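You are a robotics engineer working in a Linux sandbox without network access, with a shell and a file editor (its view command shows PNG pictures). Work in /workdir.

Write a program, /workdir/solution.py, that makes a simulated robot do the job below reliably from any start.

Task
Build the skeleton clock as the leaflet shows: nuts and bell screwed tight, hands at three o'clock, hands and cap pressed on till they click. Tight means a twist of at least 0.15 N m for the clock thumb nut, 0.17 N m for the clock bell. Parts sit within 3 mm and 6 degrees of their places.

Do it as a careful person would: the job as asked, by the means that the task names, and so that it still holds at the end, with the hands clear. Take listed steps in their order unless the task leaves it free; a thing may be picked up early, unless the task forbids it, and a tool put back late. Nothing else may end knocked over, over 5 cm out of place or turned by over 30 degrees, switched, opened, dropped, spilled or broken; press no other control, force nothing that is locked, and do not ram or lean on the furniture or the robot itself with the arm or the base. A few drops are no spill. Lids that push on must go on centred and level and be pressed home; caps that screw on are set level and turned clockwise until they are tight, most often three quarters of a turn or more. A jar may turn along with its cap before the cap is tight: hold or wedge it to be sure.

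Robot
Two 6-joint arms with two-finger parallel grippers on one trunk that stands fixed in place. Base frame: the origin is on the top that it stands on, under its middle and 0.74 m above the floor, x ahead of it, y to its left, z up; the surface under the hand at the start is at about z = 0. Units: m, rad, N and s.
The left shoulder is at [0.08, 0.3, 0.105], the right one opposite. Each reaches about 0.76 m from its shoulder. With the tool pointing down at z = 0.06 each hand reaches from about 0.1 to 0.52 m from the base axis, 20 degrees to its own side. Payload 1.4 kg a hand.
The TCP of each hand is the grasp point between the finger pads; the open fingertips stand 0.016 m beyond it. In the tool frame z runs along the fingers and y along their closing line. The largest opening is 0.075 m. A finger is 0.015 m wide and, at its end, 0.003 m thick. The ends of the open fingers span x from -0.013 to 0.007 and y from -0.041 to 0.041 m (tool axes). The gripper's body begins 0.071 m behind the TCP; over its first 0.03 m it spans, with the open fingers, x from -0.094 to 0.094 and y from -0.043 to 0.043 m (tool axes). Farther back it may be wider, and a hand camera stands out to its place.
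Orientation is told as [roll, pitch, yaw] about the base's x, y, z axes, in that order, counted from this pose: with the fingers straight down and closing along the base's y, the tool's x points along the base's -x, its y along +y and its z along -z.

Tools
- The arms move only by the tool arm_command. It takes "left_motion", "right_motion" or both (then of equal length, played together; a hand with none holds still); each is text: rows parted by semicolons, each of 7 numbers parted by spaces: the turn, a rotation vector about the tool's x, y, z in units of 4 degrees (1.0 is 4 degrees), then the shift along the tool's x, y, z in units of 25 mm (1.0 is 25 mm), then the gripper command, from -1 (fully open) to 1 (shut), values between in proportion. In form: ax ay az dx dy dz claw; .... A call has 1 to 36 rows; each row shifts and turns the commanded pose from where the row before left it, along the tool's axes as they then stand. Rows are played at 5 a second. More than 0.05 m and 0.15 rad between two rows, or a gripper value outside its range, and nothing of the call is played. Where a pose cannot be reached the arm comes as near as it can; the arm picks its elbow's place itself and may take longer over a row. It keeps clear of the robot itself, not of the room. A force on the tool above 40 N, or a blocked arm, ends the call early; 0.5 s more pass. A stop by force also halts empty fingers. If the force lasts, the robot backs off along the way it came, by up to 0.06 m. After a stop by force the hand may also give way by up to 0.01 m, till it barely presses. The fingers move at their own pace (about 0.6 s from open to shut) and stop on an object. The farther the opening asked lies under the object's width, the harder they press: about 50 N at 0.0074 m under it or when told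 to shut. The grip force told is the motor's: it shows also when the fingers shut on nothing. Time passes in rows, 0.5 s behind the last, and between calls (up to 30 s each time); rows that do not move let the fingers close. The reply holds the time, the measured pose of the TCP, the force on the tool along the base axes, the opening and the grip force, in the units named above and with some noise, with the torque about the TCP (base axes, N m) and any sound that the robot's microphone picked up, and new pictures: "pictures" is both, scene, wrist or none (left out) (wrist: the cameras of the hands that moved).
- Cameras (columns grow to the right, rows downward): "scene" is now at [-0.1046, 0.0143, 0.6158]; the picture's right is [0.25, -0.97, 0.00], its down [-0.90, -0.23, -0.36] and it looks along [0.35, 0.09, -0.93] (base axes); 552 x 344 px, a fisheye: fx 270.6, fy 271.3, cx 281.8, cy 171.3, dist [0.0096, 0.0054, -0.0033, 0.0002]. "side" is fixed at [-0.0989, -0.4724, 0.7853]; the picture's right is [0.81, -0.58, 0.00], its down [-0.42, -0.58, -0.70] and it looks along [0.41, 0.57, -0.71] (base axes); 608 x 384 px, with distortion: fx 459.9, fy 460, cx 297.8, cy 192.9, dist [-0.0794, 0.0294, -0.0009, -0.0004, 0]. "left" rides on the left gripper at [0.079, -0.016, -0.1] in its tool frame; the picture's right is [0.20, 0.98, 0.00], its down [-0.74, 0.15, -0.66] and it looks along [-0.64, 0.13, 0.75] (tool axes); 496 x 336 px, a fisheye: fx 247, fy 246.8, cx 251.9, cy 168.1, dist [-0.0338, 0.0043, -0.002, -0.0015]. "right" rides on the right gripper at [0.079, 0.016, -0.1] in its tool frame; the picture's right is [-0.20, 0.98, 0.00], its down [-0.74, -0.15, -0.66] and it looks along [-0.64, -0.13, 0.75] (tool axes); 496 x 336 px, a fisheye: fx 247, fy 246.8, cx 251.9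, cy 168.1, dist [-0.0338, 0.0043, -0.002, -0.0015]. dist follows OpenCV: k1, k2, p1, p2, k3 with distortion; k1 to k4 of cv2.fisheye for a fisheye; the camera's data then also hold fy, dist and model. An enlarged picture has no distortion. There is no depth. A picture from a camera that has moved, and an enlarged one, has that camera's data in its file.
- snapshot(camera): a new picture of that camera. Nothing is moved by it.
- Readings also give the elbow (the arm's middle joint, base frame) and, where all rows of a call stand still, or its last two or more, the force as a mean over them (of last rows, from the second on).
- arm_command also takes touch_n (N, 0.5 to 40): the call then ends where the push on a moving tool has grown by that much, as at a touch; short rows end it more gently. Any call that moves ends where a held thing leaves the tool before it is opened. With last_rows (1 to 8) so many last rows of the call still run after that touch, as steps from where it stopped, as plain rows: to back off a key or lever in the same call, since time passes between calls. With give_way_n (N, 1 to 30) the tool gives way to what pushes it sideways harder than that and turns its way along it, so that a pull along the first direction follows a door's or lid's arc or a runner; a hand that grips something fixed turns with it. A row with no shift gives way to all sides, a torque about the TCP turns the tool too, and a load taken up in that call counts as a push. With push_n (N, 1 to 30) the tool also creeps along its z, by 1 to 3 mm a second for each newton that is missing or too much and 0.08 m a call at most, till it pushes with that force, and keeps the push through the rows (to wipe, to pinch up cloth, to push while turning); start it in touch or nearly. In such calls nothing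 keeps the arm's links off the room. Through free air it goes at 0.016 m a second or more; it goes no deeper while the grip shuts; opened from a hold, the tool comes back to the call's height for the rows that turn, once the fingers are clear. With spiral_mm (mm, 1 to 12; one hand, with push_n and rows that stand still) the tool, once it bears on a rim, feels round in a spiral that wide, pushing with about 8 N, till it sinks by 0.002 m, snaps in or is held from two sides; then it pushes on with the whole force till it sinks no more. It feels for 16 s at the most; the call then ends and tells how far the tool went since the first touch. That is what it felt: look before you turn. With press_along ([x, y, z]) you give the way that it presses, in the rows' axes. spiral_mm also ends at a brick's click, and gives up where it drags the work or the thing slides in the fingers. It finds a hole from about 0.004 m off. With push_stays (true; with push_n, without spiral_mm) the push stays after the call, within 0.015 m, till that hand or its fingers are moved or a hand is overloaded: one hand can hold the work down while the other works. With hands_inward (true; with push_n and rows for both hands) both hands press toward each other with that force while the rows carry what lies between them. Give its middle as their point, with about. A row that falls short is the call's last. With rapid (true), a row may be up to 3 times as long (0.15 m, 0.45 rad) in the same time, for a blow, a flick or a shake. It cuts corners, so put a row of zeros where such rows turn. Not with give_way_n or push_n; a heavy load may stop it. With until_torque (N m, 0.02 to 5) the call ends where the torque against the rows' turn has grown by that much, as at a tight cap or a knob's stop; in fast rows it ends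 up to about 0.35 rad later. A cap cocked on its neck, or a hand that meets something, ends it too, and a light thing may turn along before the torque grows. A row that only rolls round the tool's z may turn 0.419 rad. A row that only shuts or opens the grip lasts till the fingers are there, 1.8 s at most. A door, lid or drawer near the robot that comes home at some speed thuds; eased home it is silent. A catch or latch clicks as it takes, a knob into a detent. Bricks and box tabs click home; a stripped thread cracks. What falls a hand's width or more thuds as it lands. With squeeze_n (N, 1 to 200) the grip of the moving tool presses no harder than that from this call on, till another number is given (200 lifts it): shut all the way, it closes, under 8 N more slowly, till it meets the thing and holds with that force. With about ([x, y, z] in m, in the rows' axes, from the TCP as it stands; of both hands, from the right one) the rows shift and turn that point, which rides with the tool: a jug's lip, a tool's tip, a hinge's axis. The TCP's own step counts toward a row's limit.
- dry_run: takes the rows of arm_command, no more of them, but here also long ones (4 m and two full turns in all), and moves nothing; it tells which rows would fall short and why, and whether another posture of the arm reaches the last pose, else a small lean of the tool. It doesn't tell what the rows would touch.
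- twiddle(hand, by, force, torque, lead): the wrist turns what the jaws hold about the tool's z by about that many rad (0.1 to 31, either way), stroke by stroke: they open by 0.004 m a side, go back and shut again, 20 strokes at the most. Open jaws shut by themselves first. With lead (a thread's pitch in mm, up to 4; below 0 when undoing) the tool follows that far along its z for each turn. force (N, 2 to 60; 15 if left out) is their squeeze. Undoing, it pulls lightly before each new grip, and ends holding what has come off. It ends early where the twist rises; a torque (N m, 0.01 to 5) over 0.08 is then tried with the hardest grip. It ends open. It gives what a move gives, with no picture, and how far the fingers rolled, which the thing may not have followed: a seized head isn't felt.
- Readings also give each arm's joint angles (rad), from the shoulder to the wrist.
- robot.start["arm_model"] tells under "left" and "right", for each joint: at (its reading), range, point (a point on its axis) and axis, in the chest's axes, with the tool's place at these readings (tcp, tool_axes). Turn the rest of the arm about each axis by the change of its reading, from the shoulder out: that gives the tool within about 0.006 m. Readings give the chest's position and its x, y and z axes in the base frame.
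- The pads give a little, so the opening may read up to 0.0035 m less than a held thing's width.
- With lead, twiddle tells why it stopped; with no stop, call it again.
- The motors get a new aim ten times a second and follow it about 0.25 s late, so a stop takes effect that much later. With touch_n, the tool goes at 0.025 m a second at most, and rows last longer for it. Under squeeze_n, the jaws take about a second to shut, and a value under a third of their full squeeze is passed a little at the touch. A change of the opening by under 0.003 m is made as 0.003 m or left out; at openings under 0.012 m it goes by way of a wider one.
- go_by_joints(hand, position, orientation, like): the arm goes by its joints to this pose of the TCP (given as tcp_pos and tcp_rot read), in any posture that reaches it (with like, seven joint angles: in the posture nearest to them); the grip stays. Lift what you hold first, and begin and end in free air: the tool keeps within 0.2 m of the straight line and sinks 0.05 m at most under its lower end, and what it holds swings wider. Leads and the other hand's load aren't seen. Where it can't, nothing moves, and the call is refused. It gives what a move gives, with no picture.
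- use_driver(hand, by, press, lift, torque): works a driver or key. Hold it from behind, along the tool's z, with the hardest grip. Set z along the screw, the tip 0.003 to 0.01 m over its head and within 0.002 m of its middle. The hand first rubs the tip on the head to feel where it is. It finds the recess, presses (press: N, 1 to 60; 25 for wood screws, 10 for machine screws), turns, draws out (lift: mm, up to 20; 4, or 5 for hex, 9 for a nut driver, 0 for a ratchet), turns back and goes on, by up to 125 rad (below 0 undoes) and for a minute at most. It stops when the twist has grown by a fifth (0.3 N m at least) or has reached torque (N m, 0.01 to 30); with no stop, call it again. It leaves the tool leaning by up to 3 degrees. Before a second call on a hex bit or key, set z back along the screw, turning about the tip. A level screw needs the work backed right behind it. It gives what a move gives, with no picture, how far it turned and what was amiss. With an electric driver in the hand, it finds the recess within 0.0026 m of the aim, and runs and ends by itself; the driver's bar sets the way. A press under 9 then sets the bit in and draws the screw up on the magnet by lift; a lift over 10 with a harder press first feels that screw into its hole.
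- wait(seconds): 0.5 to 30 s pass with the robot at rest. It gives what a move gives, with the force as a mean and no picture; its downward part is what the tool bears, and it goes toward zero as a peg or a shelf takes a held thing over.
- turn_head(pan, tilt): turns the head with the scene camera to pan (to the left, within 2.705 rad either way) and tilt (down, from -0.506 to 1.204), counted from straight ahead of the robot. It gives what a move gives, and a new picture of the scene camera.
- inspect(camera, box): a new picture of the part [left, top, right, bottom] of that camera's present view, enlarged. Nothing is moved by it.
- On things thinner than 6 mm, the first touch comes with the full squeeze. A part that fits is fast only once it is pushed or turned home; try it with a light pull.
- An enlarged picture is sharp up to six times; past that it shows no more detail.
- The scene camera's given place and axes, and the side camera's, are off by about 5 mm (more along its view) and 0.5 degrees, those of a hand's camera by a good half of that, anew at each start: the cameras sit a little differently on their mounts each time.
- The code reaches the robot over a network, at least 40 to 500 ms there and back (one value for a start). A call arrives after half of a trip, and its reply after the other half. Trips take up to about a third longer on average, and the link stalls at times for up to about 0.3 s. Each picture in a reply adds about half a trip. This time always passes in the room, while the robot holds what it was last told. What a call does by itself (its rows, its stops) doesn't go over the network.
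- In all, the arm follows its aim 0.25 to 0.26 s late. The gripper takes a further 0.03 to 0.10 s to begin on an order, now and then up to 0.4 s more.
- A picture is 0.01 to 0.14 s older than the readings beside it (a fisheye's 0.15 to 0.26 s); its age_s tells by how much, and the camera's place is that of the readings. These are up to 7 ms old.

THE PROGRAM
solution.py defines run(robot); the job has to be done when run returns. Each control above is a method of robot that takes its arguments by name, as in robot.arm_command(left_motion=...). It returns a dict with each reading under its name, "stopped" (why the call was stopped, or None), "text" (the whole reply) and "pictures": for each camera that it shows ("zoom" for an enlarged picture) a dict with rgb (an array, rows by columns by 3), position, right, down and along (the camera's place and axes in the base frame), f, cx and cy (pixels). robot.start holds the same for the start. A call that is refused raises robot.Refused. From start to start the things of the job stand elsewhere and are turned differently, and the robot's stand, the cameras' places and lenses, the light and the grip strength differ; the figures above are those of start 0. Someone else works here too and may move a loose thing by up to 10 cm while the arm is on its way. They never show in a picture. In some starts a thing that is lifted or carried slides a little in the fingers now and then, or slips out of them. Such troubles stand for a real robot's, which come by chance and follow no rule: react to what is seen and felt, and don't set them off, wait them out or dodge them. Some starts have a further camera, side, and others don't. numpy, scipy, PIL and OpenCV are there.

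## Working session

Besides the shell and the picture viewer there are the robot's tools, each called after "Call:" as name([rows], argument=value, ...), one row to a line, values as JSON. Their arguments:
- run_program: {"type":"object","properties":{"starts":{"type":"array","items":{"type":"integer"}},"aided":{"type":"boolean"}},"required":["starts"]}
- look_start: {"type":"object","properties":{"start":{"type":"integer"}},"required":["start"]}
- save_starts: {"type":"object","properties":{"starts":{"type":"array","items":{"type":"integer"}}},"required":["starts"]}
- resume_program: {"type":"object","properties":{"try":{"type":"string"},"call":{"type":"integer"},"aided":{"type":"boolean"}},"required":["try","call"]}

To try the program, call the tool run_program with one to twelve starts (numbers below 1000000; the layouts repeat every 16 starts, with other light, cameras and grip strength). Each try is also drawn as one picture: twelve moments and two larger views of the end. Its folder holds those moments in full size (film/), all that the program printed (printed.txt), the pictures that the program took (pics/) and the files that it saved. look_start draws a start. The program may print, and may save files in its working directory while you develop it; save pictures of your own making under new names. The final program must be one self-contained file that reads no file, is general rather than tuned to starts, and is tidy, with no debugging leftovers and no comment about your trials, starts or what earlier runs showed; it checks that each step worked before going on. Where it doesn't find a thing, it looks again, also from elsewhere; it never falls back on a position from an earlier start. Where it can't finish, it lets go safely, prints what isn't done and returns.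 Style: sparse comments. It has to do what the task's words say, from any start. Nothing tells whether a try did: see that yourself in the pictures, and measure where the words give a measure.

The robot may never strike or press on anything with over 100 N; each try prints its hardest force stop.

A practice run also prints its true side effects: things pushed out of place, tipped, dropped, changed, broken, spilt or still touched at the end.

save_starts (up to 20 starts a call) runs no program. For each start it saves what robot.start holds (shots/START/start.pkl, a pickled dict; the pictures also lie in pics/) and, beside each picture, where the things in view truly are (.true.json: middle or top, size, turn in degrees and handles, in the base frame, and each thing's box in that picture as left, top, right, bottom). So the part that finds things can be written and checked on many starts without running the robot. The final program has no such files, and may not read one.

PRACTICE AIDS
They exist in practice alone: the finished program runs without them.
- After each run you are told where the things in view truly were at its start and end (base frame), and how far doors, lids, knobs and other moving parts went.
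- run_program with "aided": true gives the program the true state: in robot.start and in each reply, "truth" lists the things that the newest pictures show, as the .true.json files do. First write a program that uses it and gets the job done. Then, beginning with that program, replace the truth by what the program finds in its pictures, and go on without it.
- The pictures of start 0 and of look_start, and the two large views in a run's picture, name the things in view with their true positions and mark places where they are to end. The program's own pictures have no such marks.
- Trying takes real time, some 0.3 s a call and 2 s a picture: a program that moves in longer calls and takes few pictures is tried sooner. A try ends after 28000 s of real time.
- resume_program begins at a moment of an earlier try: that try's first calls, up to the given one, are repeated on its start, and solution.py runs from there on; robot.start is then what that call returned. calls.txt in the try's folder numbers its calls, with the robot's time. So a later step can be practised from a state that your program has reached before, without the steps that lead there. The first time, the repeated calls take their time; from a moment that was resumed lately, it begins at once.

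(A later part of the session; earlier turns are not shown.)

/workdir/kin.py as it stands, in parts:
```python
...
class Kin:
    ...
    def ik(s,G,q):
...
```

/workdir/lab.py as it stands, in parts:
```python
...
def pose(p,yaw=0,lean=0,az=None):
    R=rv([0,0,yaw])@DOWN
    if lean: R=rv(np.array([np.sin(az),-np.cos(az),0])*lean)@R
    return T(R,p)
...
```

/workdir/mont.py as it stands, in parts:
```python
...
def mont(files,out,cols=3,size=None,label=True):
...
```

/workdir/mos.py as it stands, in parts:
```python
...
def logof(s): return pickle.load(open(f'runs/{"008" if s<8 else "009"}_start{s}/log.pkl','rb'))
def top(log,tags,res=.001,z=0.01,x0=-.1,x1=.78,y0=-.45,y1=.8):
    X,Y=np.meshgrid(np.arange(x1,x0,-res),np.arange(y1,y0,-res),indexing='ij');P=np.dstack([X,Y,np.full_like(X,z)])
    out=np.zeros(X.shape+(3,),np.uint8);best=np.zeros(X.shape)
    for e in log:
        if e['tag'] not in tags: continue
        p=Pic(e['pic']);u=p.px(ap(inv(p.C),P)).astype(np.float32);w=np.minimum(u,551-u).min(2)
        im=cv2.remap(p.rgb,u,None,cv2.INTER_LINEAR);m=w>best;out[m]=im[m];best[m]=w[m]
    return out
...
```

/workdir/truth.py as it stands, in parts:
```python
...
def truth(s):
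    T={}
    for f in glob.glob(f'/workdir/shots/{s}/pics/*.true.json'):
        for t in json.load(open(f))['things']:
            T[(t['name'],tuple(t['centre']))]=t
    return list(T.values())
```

```bash
cd /workdir; cat vis0.py; cat truth.py; cat solution.py; cat mont.py; cat mos.py
```

```text
import numpy as np, cv2, pickle
from kin import *
from scipy.optimize import least_squares
np.set_printoptions(precision=2,suppress=True,linewidth=200)
class Pic:
    def __init__(s,p):
        s.rgb=p['rgb'];s.img=cv2.GaussianBlur(p['rgb'].astype(np.float32),(0,0),0.7)
        s.f=p['f'];s.c=np.array([p['cx'],p['cy']])
        u,_,v=np.linalg.svd(np.array([p['right'],p['down'],p['along']]).T)
        s.C=T(u@v,p['position'])
    def px(s,Pc): return s.c+s.f*Pc[...,:2]/Pc[...,2:]
def ap(M,P): return P@M[:3,:3].T+M[:3,3]
inv=np.linalg.inv
def circle(x,y,z,r,n=48,kind=0):
    a=(np.arange(n)+.5)*2*np.pi/n
    return np.c_[x+r*np.cos(a),y+r*np.sin(a),np.full(n,z),-np.sin(a),np.cos(a),np.zeros(n),np.full(n,kind)]
def seg(a,b,n=20,kind=0):
    a=np.array(a,float);b=np.array(b,float);t=(np.arange(n)+.5)/n
    return np.c_[a+(b-a)*t[:,None],np.tile((b-a)/np.linalg.norm(b-a),(n,1)),np.full(n,kind)]
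def sides(x,y,r,z0,z1,eye,n=10):
    d=np.array([eye[0]-x,eye[1]-y]);D=np.linalg.norm(d);a=np.arctan2(d[1],d[0]);b=np.arccos(min(1,r/max(D,1e-9)))
    return np.vstack([seg([x+r*np.cos(a+k*b),y+r*np.sin(a+k*b),z0],[x+r*np.cos(a+k*b),y+r*np.sin(a+k*b),z1],n) for k in(1,-1)])
def hidden(P,eye,solids):
    hid=np.zeros(len(P),bool);d=eye-P
    for x,y,r,z0,z1 in solids:
        t0=np.maximum((z0+.15-P[:,2])/d[:,2],0);t1=np.minimum((z1-.15-P[:,2])/d[:,2],1)
        q=P[:,:2]-[x,y];t=np.clip(-(q*d[:,:2]).sum(1)/((d[:,:2]**2).sum(1)+1e-9),t0,np.maximum(t0,t1))
        hid|=(t1>t0)&(np.linalg.norm(q+t[:,None]*d[:,:2],axis=1)<r-.03)
    return hid
def search(pic,u,nrm,kind,R):
    k=np.arange(-R-3,R+3.01,.5)
    g=(u[:,None]+nrm[:,None]*k[None,:,None]).astype(np.float32)
    tg=np.c_[-nrm[:,1],nrm[:,0]][:,None].astype(np.float32)
    v=sum(cv2.remap(pic.img,g+o*tg-.5+OFF,None,cv2.INTER_LINEAR,borderMode=cv2.BORDER_REPLICATE) for o in(-1,0,1))/3
    e=np.linalg.norm(v[:,7:-5]-v[:,5:-7],axis=2)
    l=(v[:,2:-10]+v[:,10:-2]-2*v[:,6:-6]).mean(2)
    e=np.where(kind[:,None]==1,l,e);k=k[6:-6]
    pk=(e[:,1:-1]>=e[:,:-2])&(e[:,1:-1]>e[:,2:])
    sc=np.where(pk,e[:,1:-1]*np.exp(-.5*(k[1:-1]/(.7*R))**2),0);i=sc.argmax(1)+1;n=np.arange(len(u))
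    a,b,c=e[n,i-1],e[n,i],e[n,i+1]
    off=k[i]+.25*(a-c)/(a-2*b+c-1e-9)
    H,W=pic.img.shape[:2]
    ok=(sc.max(1)>2.5)&(u[:,0]>3)&(u[:,0]<W-3)&(u[:,1]>3)&(u[:,1]<H-3)
    return off,ok,b
OFF=.5
def step(M,x): return M@T(rv(x[:3]),x[3:])
def bundle(pics,Ms,model,par,free,Rs=(8,5,3,2,2),prior=None,fixpose=False):
    """Ms: object->camera, mm. model(par,eye)->(rows,solids)"""
    par=dict(par);Ms=list(Ms);M0=list(Ms)
    for R in Rs:
        obs=[]
        for p,M in zip(pics,Ms):
            eye=inv(M)[:3,3];E,S=model(par,eye);Pc=ap(M,E[:,:3]);u=p.px(Pc)
            t=p.px(ap(M,E[:,:3]+.01*E[:,3:6]))-u;t/=np.linalg.norm(t,axis=1)[:,None];nrm=np.c_[-t[:,1],t[:,0]]
            off,ok,b=search(p,u,nrm,E[:,6],R);ok&=~hidden(E[:,:3],eye,S)&(Pc[:,2]>20)
            obs.append((eye,ok,nrm[ok],(u*nrm).sum(1)[ok]+off[ok]))
        def res(x):
            q=dict(par);q.update({k:par[k]+x[i] for i,k in enumerate(free)});r=[]
            for i,(p,M,(eye,ok,nrm,d)) in enumerate(zip(pics,Ms,obs)):
                N=step(M,x[len(free)+6*i:][:6]*[.01,.01,.01,1,1,1])
                r.append((p.px(ap(N,model(q,eye)[0][ok,:3]))*nrm).sum(1)-d)
                if prior is not None:
                    D=inv(M0[i])@N;r.append(np.r_[logR(D[:3,:3]),D[:3,3]]/prior*.3)
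            return np.concatenate(r+[x*.01])
        s=least_squares(res,np.zeros(len(free)+6*len(pics)),loss='cauchy',f_scale=R/5,max_nfev=12)
        for i,k in enumerate(free): par[k]+=s.x[i]
        Ms=[step(M,s.x[len(free)+6*i:][:6]*[.01,.01,.01,1,1,1]) for i,M in enumerate(Ms)]
    print('median res',np.median(np.abs(s.fun)).round(3))
    return Ms,par
def draw(pic,M,model,par,k=2):
    im=cv2.resize(pic.rgb,None,fx=k,fy=k,interpolation=cv2.INTER_CUBIC)
    eye=inv(M)[:3,3];E,S=model(par,eye);u=(pic.px(ap(M,E[:,:3]))+OFF)*k-.5
    for q in u[~hidden(E[:,:3],eye,S)]:
        if np.abs(q).max()<5000: cv2.circle(im,(int(q[0]*16),int(q[1]*16)),14,(0,255,0),-1,cv2.LINE_AA,4)
    return im
def mm(M): M=M.copy();M[:3,3]*=1000;return M
import json,glob,pickle
def truth(s):
    T={}
    for f in glob.glob(f'/workdir/shots/{s}/pics/*.true.json'):
        for t in json.load(open(f))['things']:
            T[(t['name'],tuple(t['centre']))]=t
    return list(T.values())
import sys; sys.path.insert(0,'/workdir')
from lab import *
def run(robot):
    L=Lab(robot)
    L.go('right',pose([0.3,-0.2,0.13],0.5),pose([0.2,-0.13,0.13],1.0,0.2,1.0),pose([0.2,-0.05,0.15],1.45,0.8,1.45),fix=1);L.show('right')
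    L.go('left',pose([0.25,0.3,0.15]))
    for yaw in(-0.12,-0.12-1.571):
        L.go('left',pose([0.22,0.16,0.125],yaw),fix=1);L.show('left')
        for g in(0.0,0.075):
            L.grip('left',g);L.zat('right',[0.22,0.16,0.175],90,'ext')
        L.grip('left',0.016);L.zat('right',[0.22,0.16,0.13],42,'ext')
    L.go('left',pose([0.3,0.3,0.14]),pose([0.45,0.42,0.1],0.3),pose([0.48,0.44,0.06],0.3,0.4,0.3));L.zat('left',[0.51,0.45,0.02],70,'bell')
    L.go('left',pose([0.48,0.44,0.09],0.3,0.2,0.3));L.zat('left',[0.51,0.45,0.02],60,'bell')
    L.go('right',pose([0.2,-0.13,0.1],0.9,0.2,1.0),pose([0.22,-0.1,0.035],0.9,0.5,0.9));L.zat('right',[0.255,-0.058,0.007],42,'nut')
    L.go('right',pose([0.22,-0.1,0.1],0.9),pose([0.12,-0.23,0.1],0.9),pose([0.125,-0.22,0.06],0.9));L.zat('right',[0.115,-0.235,0.007],60,'cap');L.snap('right')
    L.go('right',pose([0.2,-0.15,0.12],0.9))
    for p,yaw in(([0.42,-0.05,0.09],0.2),([0.39,-0.03,0.1],1.5),([0.37,-0.06,0.11],0.7)):
        L.go('right',pose(p,yaw));L.zat('right',[0.399,-0.049,0.015],125,'plate')
    L.save()
import sys
from PIL import Image, ImageDraw
def mont(files,out,cols=3,size=None,label=True):
    ims=[Image.open(f).convert('RGB') if isinstance(f,str) else Image.fromarray(f) for f in files]
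    if size:
        ims=[im.resize((size,int(im.size[1]*size/im.size[0])),Image.LANCZOS) for im in ims]
    w=max(i.size[0] for i in ims);h=max(i.size[1] for i in ims)
    rows=(len(ims)+cols-1)//cols
    W=Image.new('RGB',(w*min(cols,len(ims)),h*rows))
    d=ImageDraw.Draw(W)
    for i,im in enumerate(ims):
        W.paste(im,((i%cols)*w,(i//cols)*h))
        if label and isinstance(files[i],str): d.text(((i%cols)*w+3,(i//cols)*h+2),files[i].split('/')[-1][:-4],fill=(255,255,0))
    W.save(out)
if __name__=='__main__':
    out=sys.argv[1];cols=int(sys.argv[2]);size=int(sys.argv[3])
    mont(sys.argv[4:],out,cols,size or None)
from vis0 import *
from mont import mont
import sys
def logof(s): return pickle.load(open(f'runs/{"008" if s<8 else "009"}_start{s}/log.pkl','rb'))
def top(log,tags,res=.001,z=0.01,x0=-.1,x1=.78,y0=-.45,y1=.8):
    X,Y=np.meshgrid(np.arange(x1,x0,-res),np.arange(y1,y0,-res),indexing='ij');P=np.dstack([X,Y,np.full_like(X,z)])
    out=np.zeros(X.shape+(3,),np.uint8);best=np.zeros(X.shape)
    for e in log:
        if e['tag'] not in tags: continue
        p=Pic(e['pic']);u=p.px(ap(inv(p.C),P)).astype(np.float32);w=np.minimum(u,551-u).min(2)
        im=cv2.remap(p.rgb,u,None,cv2.INTER_LINEAR);m=w>best;out[m]=im[m];best[m]=w[m]
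    return out
if __name__=='__main__':
    mont([top(logof(int(s)),('tile0',),res=.0014) for s in sys.argv[1:]],'v/a.png',2)
```

View /workdir/start0/pics/000_scene.png

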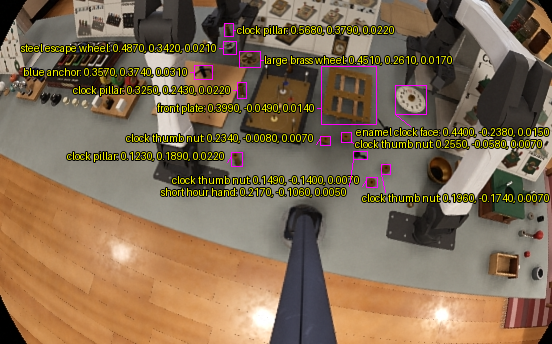

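View /workdir/start0/pics/000_side.png

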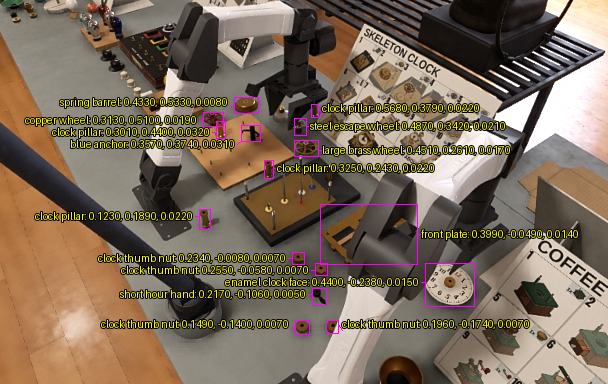

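```bash
cd /workdir; cat ba3.py; cat ba4.py; cat geo1.py; python3 -c "
from truth import *
for t in truth(0): print({k:v for k,v in t.items() if k!='box'})
"; ls v runs
```

```text
from vis0 import *
from mont import mont
log=pickle.load(open('runs/007_start0/log.pkl','rb'))
Z=[e for e in log if e['tag'] in('base','small')]
_,par=pickle.load(open('ba2.pkl','rb'))
def model(q,eye):
    pins=[(q['bu'],0,16),(0,0,86),(q['ru'],q['rv'],34),(q['wu'],0,38),(q['au'],0,38)]
    studs=[(a,b*q['sv']) for a in(q['s0'],q['s1']) for b in(1,-1)]
    E=[circle(x,y,0.,q['rd'],32) for x,y,h in pins]
    E+=[circle(x,y,0,q[k],72,1) for (x,y,h),k in zip(pins,['Rb','Rc','Rr','Rw'])]
    c=[(q['p0'],-q['pw'],0),(q['p1'],-q['pw'],0),(q['p1'],q['pw'],0),(q['p0'],q['pw'],0)]
    E+=[seg(c[i],c[i-1],30) for i in range(4)]
    E+=[sides(x,y,q['rp'],2,h-2,eye,int(h/3)) for x,y,h in pins]
    E+=[sides(x,y,q['rs'],2,44,eye,16) for x,y in studs]
    E+=[sides(q['bell'],0,q['rb'],4,32,eye)]
    S=[(x,y,2.4,0,h+2) for x,y,h in pins]+[(x,y,2.6,0,57) for x,y in studs]
    return np.vstack(E),S
if __name__=='__main__':
    B=T(rv(np.radians([-0.9,-3,-0.5])),[302,123,24])
    pics=[Pic(e['pic']) for e in Z];Ms=[]
    for p in pics:
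        M,_=bundle([p],[inv(mm(p.C))@B],model,par,[],Rs=(22,14,8,4,2,2))
        Ms+=M;b=mm(p.C)@M[0];print(b[:3,3],np.degrees(logR(b[:3,:3])))
    pickle.dump(Ms,open('ba3.pkl','wb'))
from vis0 import *
np.set_printoptions(precision=2,suppress=True,linewidth=200)
log=pickle.load(open('runs/007_start0/log.pkl','rb'))
Z=[e for e in log if e['tag'] in('base','small')]
Ms=pickle.load(open('ba3.pkl','rb'))
st=pickle.load(open('shots/0/start.pkl','rb'))
k=Kin(st['arm_model']['left'],np.array(st['chest position']))
Cs=[Pic(e['pic']).C for e in Z]
As=[T(rpy(e['r']['left_tcp_rot']),e['r']['left_tcp_pos']) for e in Z]
Qs=np.array([np.array(e['r']['left_joint angles'])[J] for e in Z])
X=[inv(A)@C for A,C in zip(As,Cs)]
print('mount',np.mean([x[:3,3] for x in X],0)*1000,np.std([x[:3,3] for x in X],0)*1000,np.degrees(np.std([logR(X[0][:3,:3].T@x[:3,:3]) for x in X],0)))
F=[inv(k.fk(q))@A for q,A in zip(Qs,As)]
print('fk',np.mean([x[:3,3] for x in F],0)*1000,np.std([x[:3,3] for x in F],0)*1000,np.degrees(np.std([logR(x[:3,:3]) for x in F],0)))
dirs=np.zeros_like(Qs);s=np.zeros(6)
for i in range(len(Qs)):
    if i: s=np.clip(s+(Qs[i]-Qs[i-1])/0.003,-1,1)
    dirs[i]=s
def torques(P,A,tcp):
    m=[(1.3,(P[1]+P[2])/2,2),(1.0,(P[2]+P[3])/2,3),(0.4,P[3],3),(0.4,P[4],4),(0.4,P[5],5),(0.7,P[5]*.6+tcp*.4,6)]
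    return np.array([sum(A[j]@np.cross(c-P[j],[0,0,-9.8*w]) for w,c,n in m if n>j) for j in range(6)])
G=[k.fk(q,True) for q in Qs];TQ=np.array([torques(P,A,M[:3,3]) for M,P,A in G])
print(TQ.mean(0),TQ.std(0))
def res(x,use,out=False):
    B=T(rv([0,0,x[0]]),np.array([.2925,.1245,.023])+x[1:4]);D=T(rv(x[4:7]),x[7:10]);r=[]
    for i,(C,M) in enumerate(zip(Cs,Ms)):
        dq=x[10:16]+use[0]*x[16:22]*TQ[i]+use[1]*x[22:28]*dirs[i]+use[2]*x[28:34]*(Qs[i]-Qs.mean(0))+use[3]*(x[34:40]*np.sin(Qs[i])+x[40:46]*np.cos(Qs[i]))+use[4]*x[46:52]*np.tanh(TQ[i]/0.05)
        Ct=k.fk(Qs[i]+dq)@inv(G[i][0])@C@D
        Mm=M.copy();Mm[:3,3]/=1000
        Co=B@inv(Mm)
        p=np.array([0,0,.14,1]);r.append(np.r_[np.degrees(logR(Co[:3,:3]@Ct[:3,:3].T)),(Co@p-Ct@p)[:3]*1000])
    r=np.array(r)
    if out:return r
    return np.r_[(r/[.1,.1,.1,.4,.4,.4]).ravel(),x[0]/.02,x[1:4]/.005,x[4:7]/.006,x[7:10]/.003,x[10:16]/.04,x[16:22]/.01,x[22:28]/.01,x[28:]/.02]
for use in [(0,0,0,0,0),(1,0,0,0,0),(1,1,0,0,0),(1,1,1,0,0),(1,1,1,1,0),(1,1,0,0,1)]:
    s=least_squares(res,np.zeros(52),args=(use,),loss='soft_l1',x_scale=0.01);x=s.x;r=res(x,use,True)
    print(use,r.std(0));print('  B',np.degrees(x[0]).round(2),x[1:4]*1000,'cam',np.degrees(x[4:7]),x[7:10]*1000);print(np.degrees(x[10:].reshape(-1,6))[[0]+[i+1 for i,u in enumerate(use[:3]+use[3:4]*2+use[4:]) if u]])
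from vis0 import *
from mont import mont
import sys
log=pickle.load(open('runs/006_start0/log.pkl','rb'))
st=pickle.load(open('shots/0/start.pkl','rb'))
k=Kin(st['arm_model']['left'],np.array(st['chest position']))
def cam(e):
    C=Pic(e['pic']).C
    if e['tag'] in('nut','hour','minute','face','plate'): return C
    q=np.array(e['r']['left_joint angles'])[J]
    return k.fk(q+np.radians([-0.24,-0.01,0.57,2.49,-0.73,-0.15]))@inv(k.fk(q))@C
def init(e,u,h,z0,yaw=0):
    p=Pic(e['pic']);C=mm(cam(e));d=C[:3,:3]@np.r_[(np.array(u)-p.c)/p.f,1];P=C[:3,3]+d*(h+z0-C[2,3])/d[2]
    return inv(C)@T(rv([0,0,yaw]),P-[0,0,h])
def near(E,eye,x=0,y=0,sg=1): 
    E=E.copy();m=((E[:,:2]-[x,y])*(eye[:2]-E[:,:2])).sum(1)*sg>0
    return E
def wheel(q,eye):
    E=[circle(0,0,q['h'],q['rb']),circle(0,0,q['h'],q['rh']),circle(0,0,q['zw'],q['ri'],90),sides(0,0,q['rh'],q['zw']+2,q['h']-1,eye),circle(0,0,q['zw'],q['rh'])]
    if 'rs' in q:E.append(circle(0,0,q['h'],q['rs']))
    return np.vstack(E),[(0,0,q['rh']-.2,q['zw'],q['h'])]
def barrel(q,eye):
    return np.vstack([circle(0,0,q['h'],q['rb']),circle(0,0,q['h'],q['rs']),circle(0,0,q['h'],q['rt'],90),circle(0,0,q['zc'],q['rd'],90),circle(0,0,q['zw'],q['rd'],90)]),[(0,0,q['rd']-.3,0,q['zc'])]
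def pillar(q,eye):
    return np.vstack([circle(0,0,44,q['rb']),circle(0,0,44,q['rh']),circle(0,0,0,q['rh']),circle(0,0,q['z1'],q['rh']),circle(0,0,q['z2'],q['rm']),sides(0,0,q['rm'],8,36,eye,20)]),[(0,0,q['rh']-.2,41,44),(0,0,q['rm']-.2,0,44),(0,0,q['rh']-.2,0,q['z1'])]
def tube(q,eye):
    return np.vstack([circle(0,0,q['h'],q['rb']),circle(0,0,q['h'],q['rh']),circle(0,0,0,q['rh']),sides(0,0,q['rh'],1,q['h']-1,eye,12)]),[(0,0,q['rh']-.1,0,q['h'])]
def nut(q,eye):
    return np.vstack([circle(0,0,14,q['rb']),circle(0,0,14,q['rt']),circle(0,0,0,q['rh'])]),[(0,0,11.5,0,13)]
def face(q,eye):
    return np.vstack([circle(0,0,q['h'],q['rb']),circle(0,0,q['h'],q['rh']),circle(0,0,q['zw'],q['rh']),circle(0,0,q['zw'],q['R'],90),circle(0,0,q['zw'],q['Rl'],90,1),sides(0,0,q['rh'],q['zw']+1,q['h']-1,eye,6)]),[(0,0,q['rh']-.1,0,q['h'])]
def bell(q,eye):
    return np.vstack([circle(0,0,0,q['R']),circle(0,0,q['z1'],q['r1']),circle(0,0,q['z2'],q['rk']),circle(0,0,q['z3'],q['rk']),sides(0,0,q['rk'],q['z2'],q['z3'],eye,6)]),[(0,0,q['rk']-.1,0,q['z3']),(0,0,q['r1']-.2,0,q['z1'])]
jobs=dict(
 barrel=(barrel,dict(h=16,rb=2.9,rs=8,rt=25,rd=26,zc=15,zw=3),['rb','rs','rt','rd','zc','zw'],[(225,346),(277,312)],0),
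 brass=(wheel,dict(h=34,rb=2.8,rs=6,rh=7.5,zw=22,ri=23),['rb','rs','rh','zw','ri'],[(238,368),(251,330)],0),
 copper=(wheel,dict(h=38,rb=2.8,rs=6,rh=7.5,zw=26,ri=19.5),['rb','rs','rh','zw','ri'],[(280,392),(278,366)],0),
 escape=(wheel,dict(h=42,rb=2.8,rh=7.2,zw=30,ri=13.5),['rb','rh','zw','ri'],[(249,379),(247,365)],0),
 pillar=(pillar,dict(rb=3.4,rh=9,rm=7,z1=3,z2=5.5),['rb','rm','z1','z2'],[(278,398),(280,377)],10),
 anchor=(tube,dict(h=42,rb=2.8,rh=6.5),['rb','rh'],[(262,406),(275,371)],10),
 nut=(nut,dict(rb=3.2,rt=10.8,rh=11.9),['rb','rt'],[(220,350),(228,320)],0),
 hour=(tube,dict(h=10,rb=2.9,rh=8),['rb','h'],[(282,371),(283,331)],0),
 minute=(tube,dict(h=10,rb=2.9,rh=8),['rb','h'],[(128,348),(133,310)],0),
 face=(face,dict(h=17,rb=2.9,rh=10,zw=5,R=48,Rl=44.5),['rb','rh','zw','Rl'],[(242,306)],6))
if __name__=='__main__':
  ims=[]
  for name in sys.argv[1:]:
    model,par,free,us,z0=jobs[name]
    Z=[e for e in log if e['tag']==name];pics=[Pic(e['pic']) for e in Z]
    Ms=[init(e,u,par.get('h',44 if name=='pillar' else 14),z0) for e,u in zip(Z,us)]
    pr=np.array([.02,.02,.001,3,3,2])
    Ms,par=bundle(pics,Ms,model,par,[],Rs=(10,6),prior=pr)
    Ms,par=bundle(pics,Ms,model,par,free,Rs=(8,6,4,3,2),prior=pr)
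    print(name,{k:round(float(v),2) for k,v in par.items()},[(mm(cam(e))@M)[:3,3] for e,M in zip(Z,Ms)])
    im=draw(pics[-1],Ms[-1],model,par);u=pics[-1].px(ap(Ms[-1],np.array([0,0,par.get('h',30)*.6])))*2
    x,y=np.clip(u.astype(int)-250,0,492);ims.append(im[y:y+500,x:x+500])
  mont(ims,'v/a.png',4)
{'name': 'spring barrel', 'centre': [0.433, 0.533, 0.008], 'size': [0.066, 0.065, 0.016], 'yaw': -98.0, 'tilt': 0, 'foot_top_z': [0.0, 0.016]}
{'name': 'large brass wheel', 'centre': [0.451, 0.261, 0.017], 'size': [0.06, 0.058, 0.034], 'yaw': -78.0, 'tilt': 0, 'foot_top_z': [0.0, 0.034]}
{'name': 'copper wheel', 'centre': [0.313, 0.51, 0.019], 'size': [0.052, 0.05, 0.038], 'yaw': 5.0, 'tilt': 0, 'foot_top_z': [0.0, 0.038]}
{'name': 'steel escape wheel', 'centre': [0.487, 0.342, 0.021], 'size': [0.039, 0.038, 0.042], 'yaw': 39.0, 'tilt': 0, 'foot_top_z': [0.0, 0.042]}
{'name': 'blue anchor', 'centre': [0.357, 0.374, 0.031], 'size': [0.05, 0.026, 0.042], 'yaw': -57.0, 'tilt': 0, 'foot_top_z': [0.01, 0.052]}
{'name': 'clock pillar', 'centre': [0.568, 0.379, 0.022], 'size': [0.018, 0.018, 0.044], 'yaw': -91.0, 'tilt': 0, 'foot_top_z': [0.0, 0.044]}
{'name': 'clock pillar', 'centre': [0.123, 0.189, 0.022], 'size': [0.018, 0.018, 0.044], 'yaw': -168.0, 'tilt': 0, 'foot_top_z': [0.0, 0.044]}
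{'name': 'clock pillar', 'centre': [0.301, 0.44, 0.032], 'size': [0.018, 0.018, 0.044], 'yaw': 16.0, 'tilt': 0, 'foot_top_z': [0.01, 0.054]}
{'name': 'clock pillar', 'centre': [0.325, 0.243, 0.022], 'size': [0.018, 0.018, 0.044], 'yaw': 53.0, 'tilt': 0, 'foot_top_z': [0.0, 0.044]}
{'name': 'front plate', 'centre': [0.399, -0.049, 0.014], 'size': [0.132, 0.176, 0.003], 'yaw': -88.0, 'tilt': 0, 'foot_top_z': [0.012, 0.015]}
{'name': 'enamel clock face', 'centre': [0.44, -0.238, 0.015], 'size': [0.096, 0.094, 0.017], 'yaw': -83.0, 'tilt': 0, 'foot_top_z': [0.006, 0.023]}
{'name': 'clock thumb nut', 'centre': [0.234, -0.008, 0.007], 'size': [0.024, 0.024, 0.014], 'yaw': -46.0, 'tilt': 0, 'foot_top_z': [0.0, 0.014]}
{'name': 'clock thumb nut', 'centre': [0.255, -0.058, 0.007], 'size': [0.024, 0.024, 0.014], 'yaw': -97.0, 'tilt': 0, 'foot_top_z': [0.0, 0.014]}
{'name': 'clock thumb nut', 'centre': [0.149, -0.14, 0.007], 'size': [0.024, 0.024, 0.014], 'yaw': 91.0, 'tilt': 0, 'foot_top_z': [0.0, 0.014]}
{'name': 'clock thumb nut', 'centre': [0.196, -0.174, 0.007], 'size': [0.024, 0.024, 0.014], 'yaw': 27.0, 'tilt': 0, 'foot_top_z': [0.0, 0.014]}
{'name': 'short hour hand', 'centre': [0.217, -0.106, 0.005], 'size': [0.038, 0.016, 0.01], 'yaw': -90.0, 'tilt': 0, 'foot_top_z': [0.0, 0.01]}
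runs:
002_start5
003_start5
004_start0
005_start0
006_start0
007_start0
008_start0
008_start1
008_start2
008_start3
008_start4
008_start5
008_start6
008_start7
009_start10
009_start11
009_start12
009_start13
009_start14
009_start15
009_start8
009_start9
010_start0

v:
a.png
b.png
scene0.png
scene1.png
side0.png
side1.png
```

```bash
cd /workdir; ls runs/006_start0/pics | head -60; ls runs/010_start0/pics; python3 - <<'E'
import pickle
from mont import mont
log=pickle.load(open('runs/010_start0/log.pkl','rb'))
print([e['tag'] for e in log])
mont([e['pic']['rgb'] for e in log if e['tag'] in('bell','plate','nut')],'v/a.png',3)
E
```

```text
000_left.json
000_left.png
000_right.json
000_right.png
000_scene.json
000_scene.png
000_side.json
000_side.png
002_zoom.json
002_zoom.png
005_zoom.json
005_zoom.png
007_zoom.json
007_zoom.png
010_zoom.json
010_zoom.png
012_zoom.json
012_zoom.png
015_zoom.json
015_zoom.png
017_zoom.json
017_zoom.png
020_zoom.json
020_zoom.png
022_zoom.json
022_zoom.png
025_zoom.json
025_zoom.png
027_zoom.json
027_zoom.png
030_zoom.json
030_zoom.png
032_zoom.json
032_zoom.png
037_zoom.json
037_zoom.png
040_zoom.json
040_zoom.png
043_zoom.json
043_zoom.png
045_zoom.json
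045_zoom.png
048_zoom.json
048_zoom.png
050_zoom.json
050_zoom.png
053_zoom.json
053_zoom.png
055_zoom.json
055_zoom.png
058_zoom.json
058_zoom.png
000_left.json
000_left.png
000_right.json
000_right.png
000_scene.json
000_scene.png
000_side.json
000_side.png
009_zoom.json
009_zoom.png
011_zoom.json
011_zoom.png
014_zoom.json
014_zoom.png
019_zoom.json
019_zoom.png
022_zoom.json
022_zoom.png
024_zoom.json
024_zoom.png
027_zoom.json
027_zoom.png
029_zoom.json
029_zoom.png
032_zoom.json
032_zoom.png
034_zoom.json
034_zoom.png
035_right.json
035_right.png
039_zoom.json
039_zoom.png
042_zoom.json
042_zoom.png
044_zoom.json
044_zoom.png
['ext', 'ext', 'ext', 'ext', 'ext', 'ext', 'bell', 'bell', 'nut', 'cap', '', 'plate', 'plate', 'plate']
```

View /workdir/v/a.png

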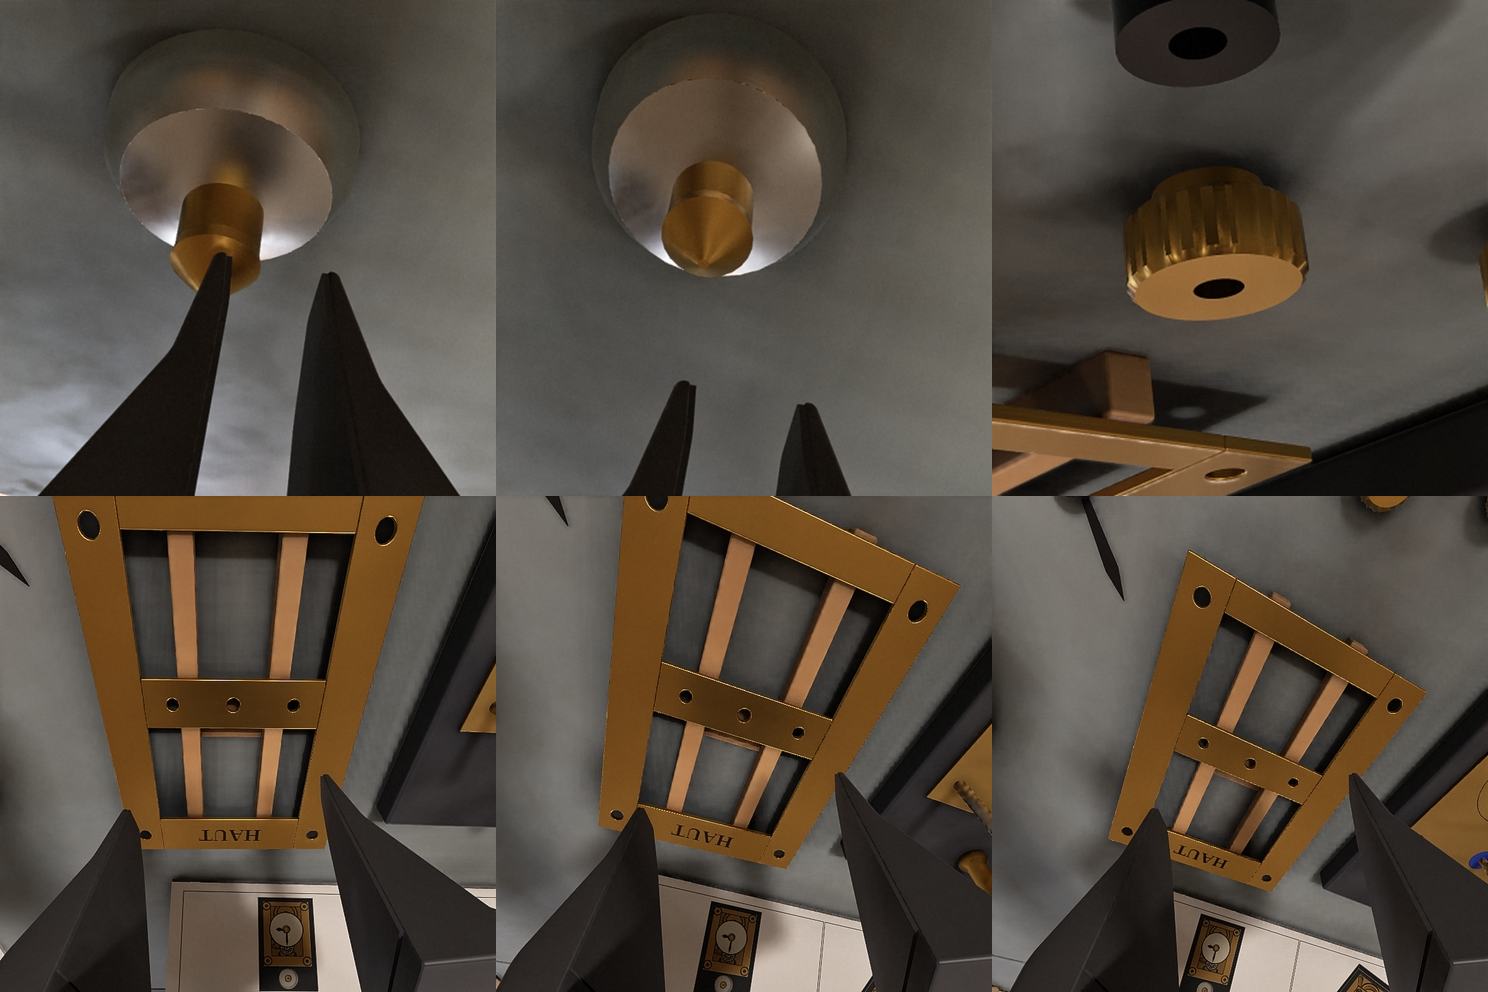

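```bash
cd /workdir; python3 - <<'E'
import pickle,numpy as np
from mont import mont
log=pickle.load(open('runs/007_start0/log.pkl','rb'))
Z=[e for e in log if e['tag']=='fing']
for e in Z: print(e['r']['left_finger_gap'],e['pic']['f'],e['pic']['cx'],e['pic']['cy'],e['pic']['rgb'].shape)
g=lambda im:(255*(im/255.)**0.55).astype(np.uint8)
mont([g(e['pic']['rgb']) for e in Z],'v/a.png',4)
log=pickle.load(open('runs/010_start0/log.pkl','rb'))
mont([g(e['pic']['rgb']) for e in log if e['tag']=='ext'],'v/b.png',3)
E
```

```text
0.075 457.0 247.6 294.8 (496, 496, 3)
0.04 806.6 247.4 315.1 (496, 496, 3)
0.016 806.6 247.4 315.1 (496, 496, 3)
0.0 806.6 247.4 315.1 (496, 496, 3)
```

View /workdir/v/a.png

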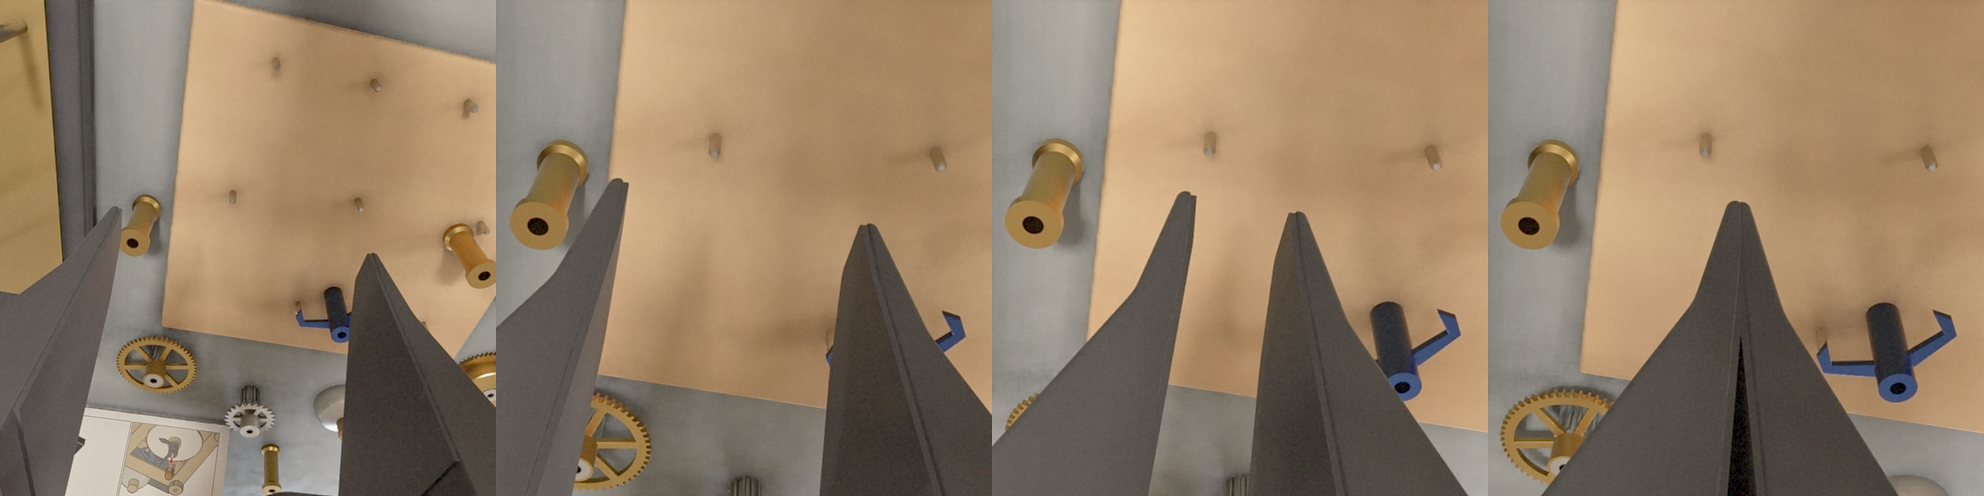

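View /workdir/v/b.png

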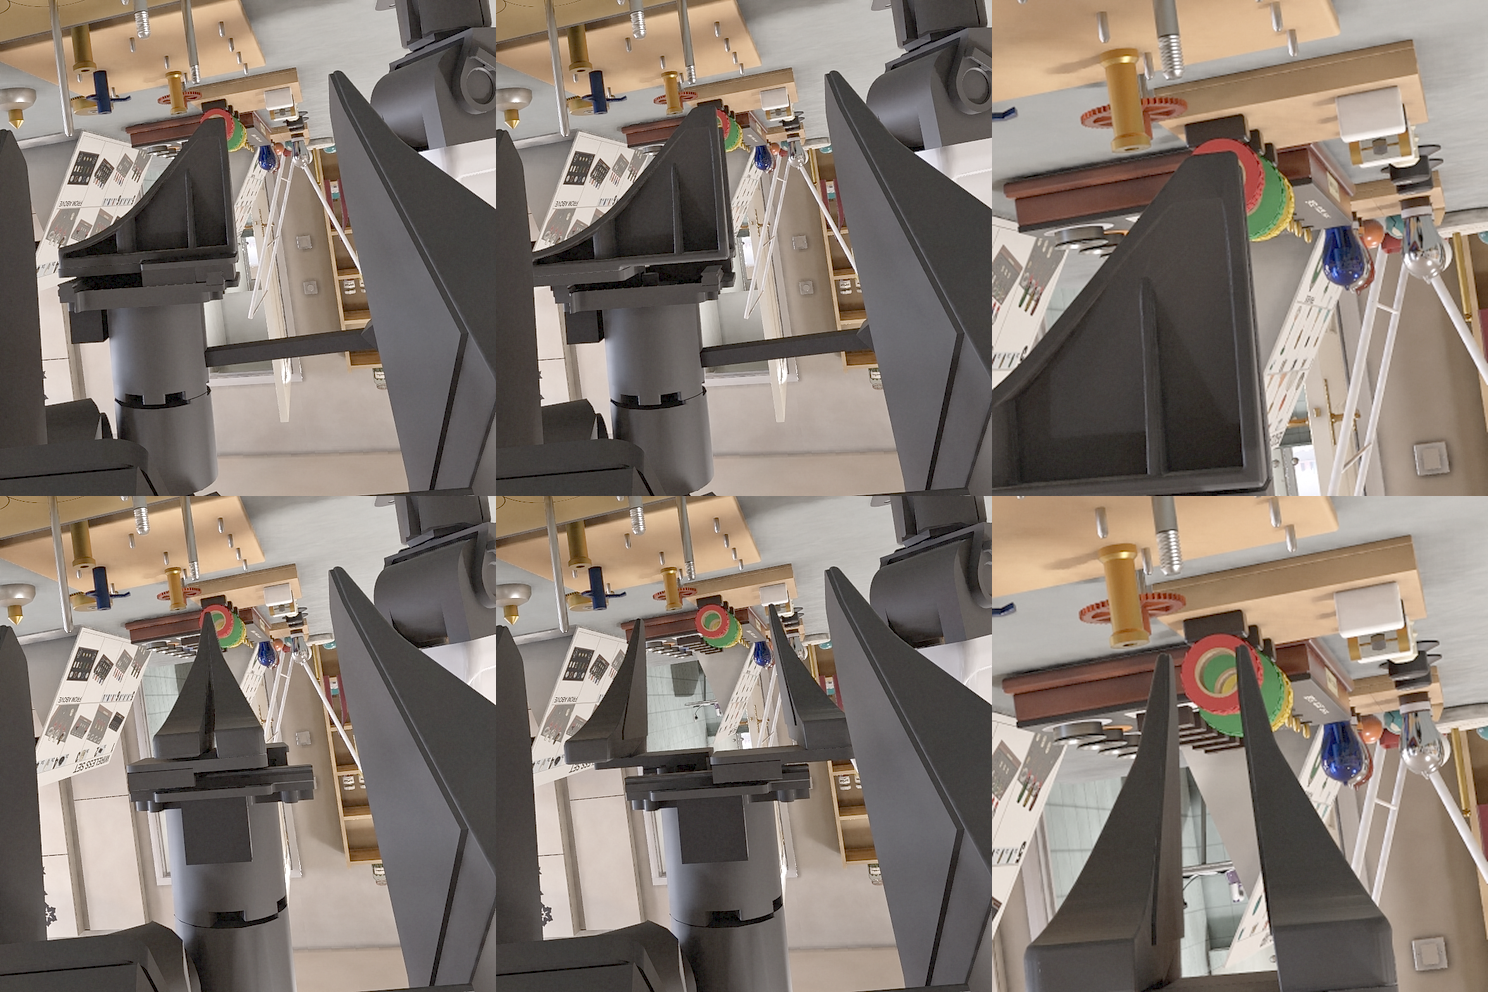

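```bash
cd /workdir; python3 - <<'E'
import pickle,numpy as np
from kin import *
np.set_printoptions(precision=4,suppress=True,linewidth=200)
st=pickle.load(open('shots/0/start.pkl','rb'))
m=st['arm_model']['left']
for k,v in m.items(): print(k,np.array(v))
k=Kin(m,np.array(st['chest position']))
from lab import pose
for lean in (0,3,6,10,15,20):
    out=[]
    for r in (0.25,0.3,0.34,0.38,0.40,0.42,0.44,0.46,0.48):
        q=k.at.copy();best=0
        for z in np.arange(0.02,0.3,0.005):
            q,e=k.ik(pose([0.06+r,0.3,z],0,np.radians(lean),0),q)
            if e>1e-4:break
            best=z;qq=q
        out.append(best)
    print(lean,np.array(out),qq)
print([ (s,np.round(pickle.load(open(f'shots/{s}/start.pkl','rb'))['chest position'],4)) for s in range(0,16,3)])
E
```

```text
at [0.0045 0.4285 0.     1.3341 1.3725 1.5633 0.0115]
range [[-2.5831  3.0194]
 [-1.5359  2.0595]
 [ 0.      0.    ]
 [ 0.0349  3.0543]
 [-1.5359  1.5359]
 [ 0.0349  3.1067]
 [-2.0595  2.0595]]
point [[ 0.06    0.3    -0.0409]
 [ 0.08    0.2999  0.    ]
 [ 0.08    0.2999  0.    ]
 [ 0.1897  0.2994  0.2402]
 [ 0.4416  0.2982  0.2524]
 [ 0.4816  0.2981  0.1787]
 [ 0.4423  0.298   0.1431]]
axis [[ 0.      0.     -1.    ]
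 [ 0.0045  1.      0.    ]
 [ 0.      0.      0.    ]
 [ 0.0045  1.      0.    ]
 [ 0.0045  1.      0.    ]
 [ 1.     -0.0045  0.0067]
 [-0.0066  0.0076  1.    ]]
slides [False False False False False False False]
tcp [0.3992 0.2967 0.0118]
tool_axes [[-1.     -0.007  -0.0066]
 [-0.0069  0.9999 -0.0076]
 [ 0.0066 -0.0076 -1.    ]]
0 [0.175 0.165 0.15  0.125 0.11  0.09  0.065 0.03  0.   ] [0.0002 1.1098 0.51   1.522  1.5708 0.0002]
3 [0.19  0.18  0.165 0.145 0.13  0.11  0.09  0.06  0.   ] [0.0002 1.0362 0.5231 1.5302 1.5708 0.0002]
6 [0.2   0.195 0.18  0.16  0.145 0.13  0.11  0.085 0.05 ] [0.0002 1.1165 0.4016 1.5189 1.5709 0.0002]
10 [0.215 0.21  0.2   0.185 0.17  0.155 0.14  0.115 0.085] [0.0002 1.0145 0.4529 1.4998 1.5709 0.0002]
15 [0.235 0.235 0.225 0.21  0.2   0.185 0.17  0.15  0.125] [0.0002 0.9262 0.4557 1.4981 1.5709 0.0002]
20 [0.255 0.255 0.25  0.235 0.225 0.215 0.2   0.185 0.16 ] [0.0002 0.8496 0.4583 1.4848 1.5709 0.0002]
[(0, array([-0.0001,  0.0001,  0.1049])), (3, array([-0.0001,  0.    ,  0.1051])), (6, array([-0.    ,  0.0002,  0.1049])), (9, array([0.    , 0.0001, 0.1051])), (12, array([0.0001, 0.0001, 0.1049])), (15, array([-0.0001, -0.    ,  0.105 ]))]
```

```bash
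cd /workdir; python3 - <<'E'
from mos import *
mont([top(logof(int(s)),('tile0',),res=.0016,x0=-.06,x1=.72,y0=-.4,y1=.72) for s in (14,2,9,12)],'v/a.png',2)
E
```

```text
(no output)
```

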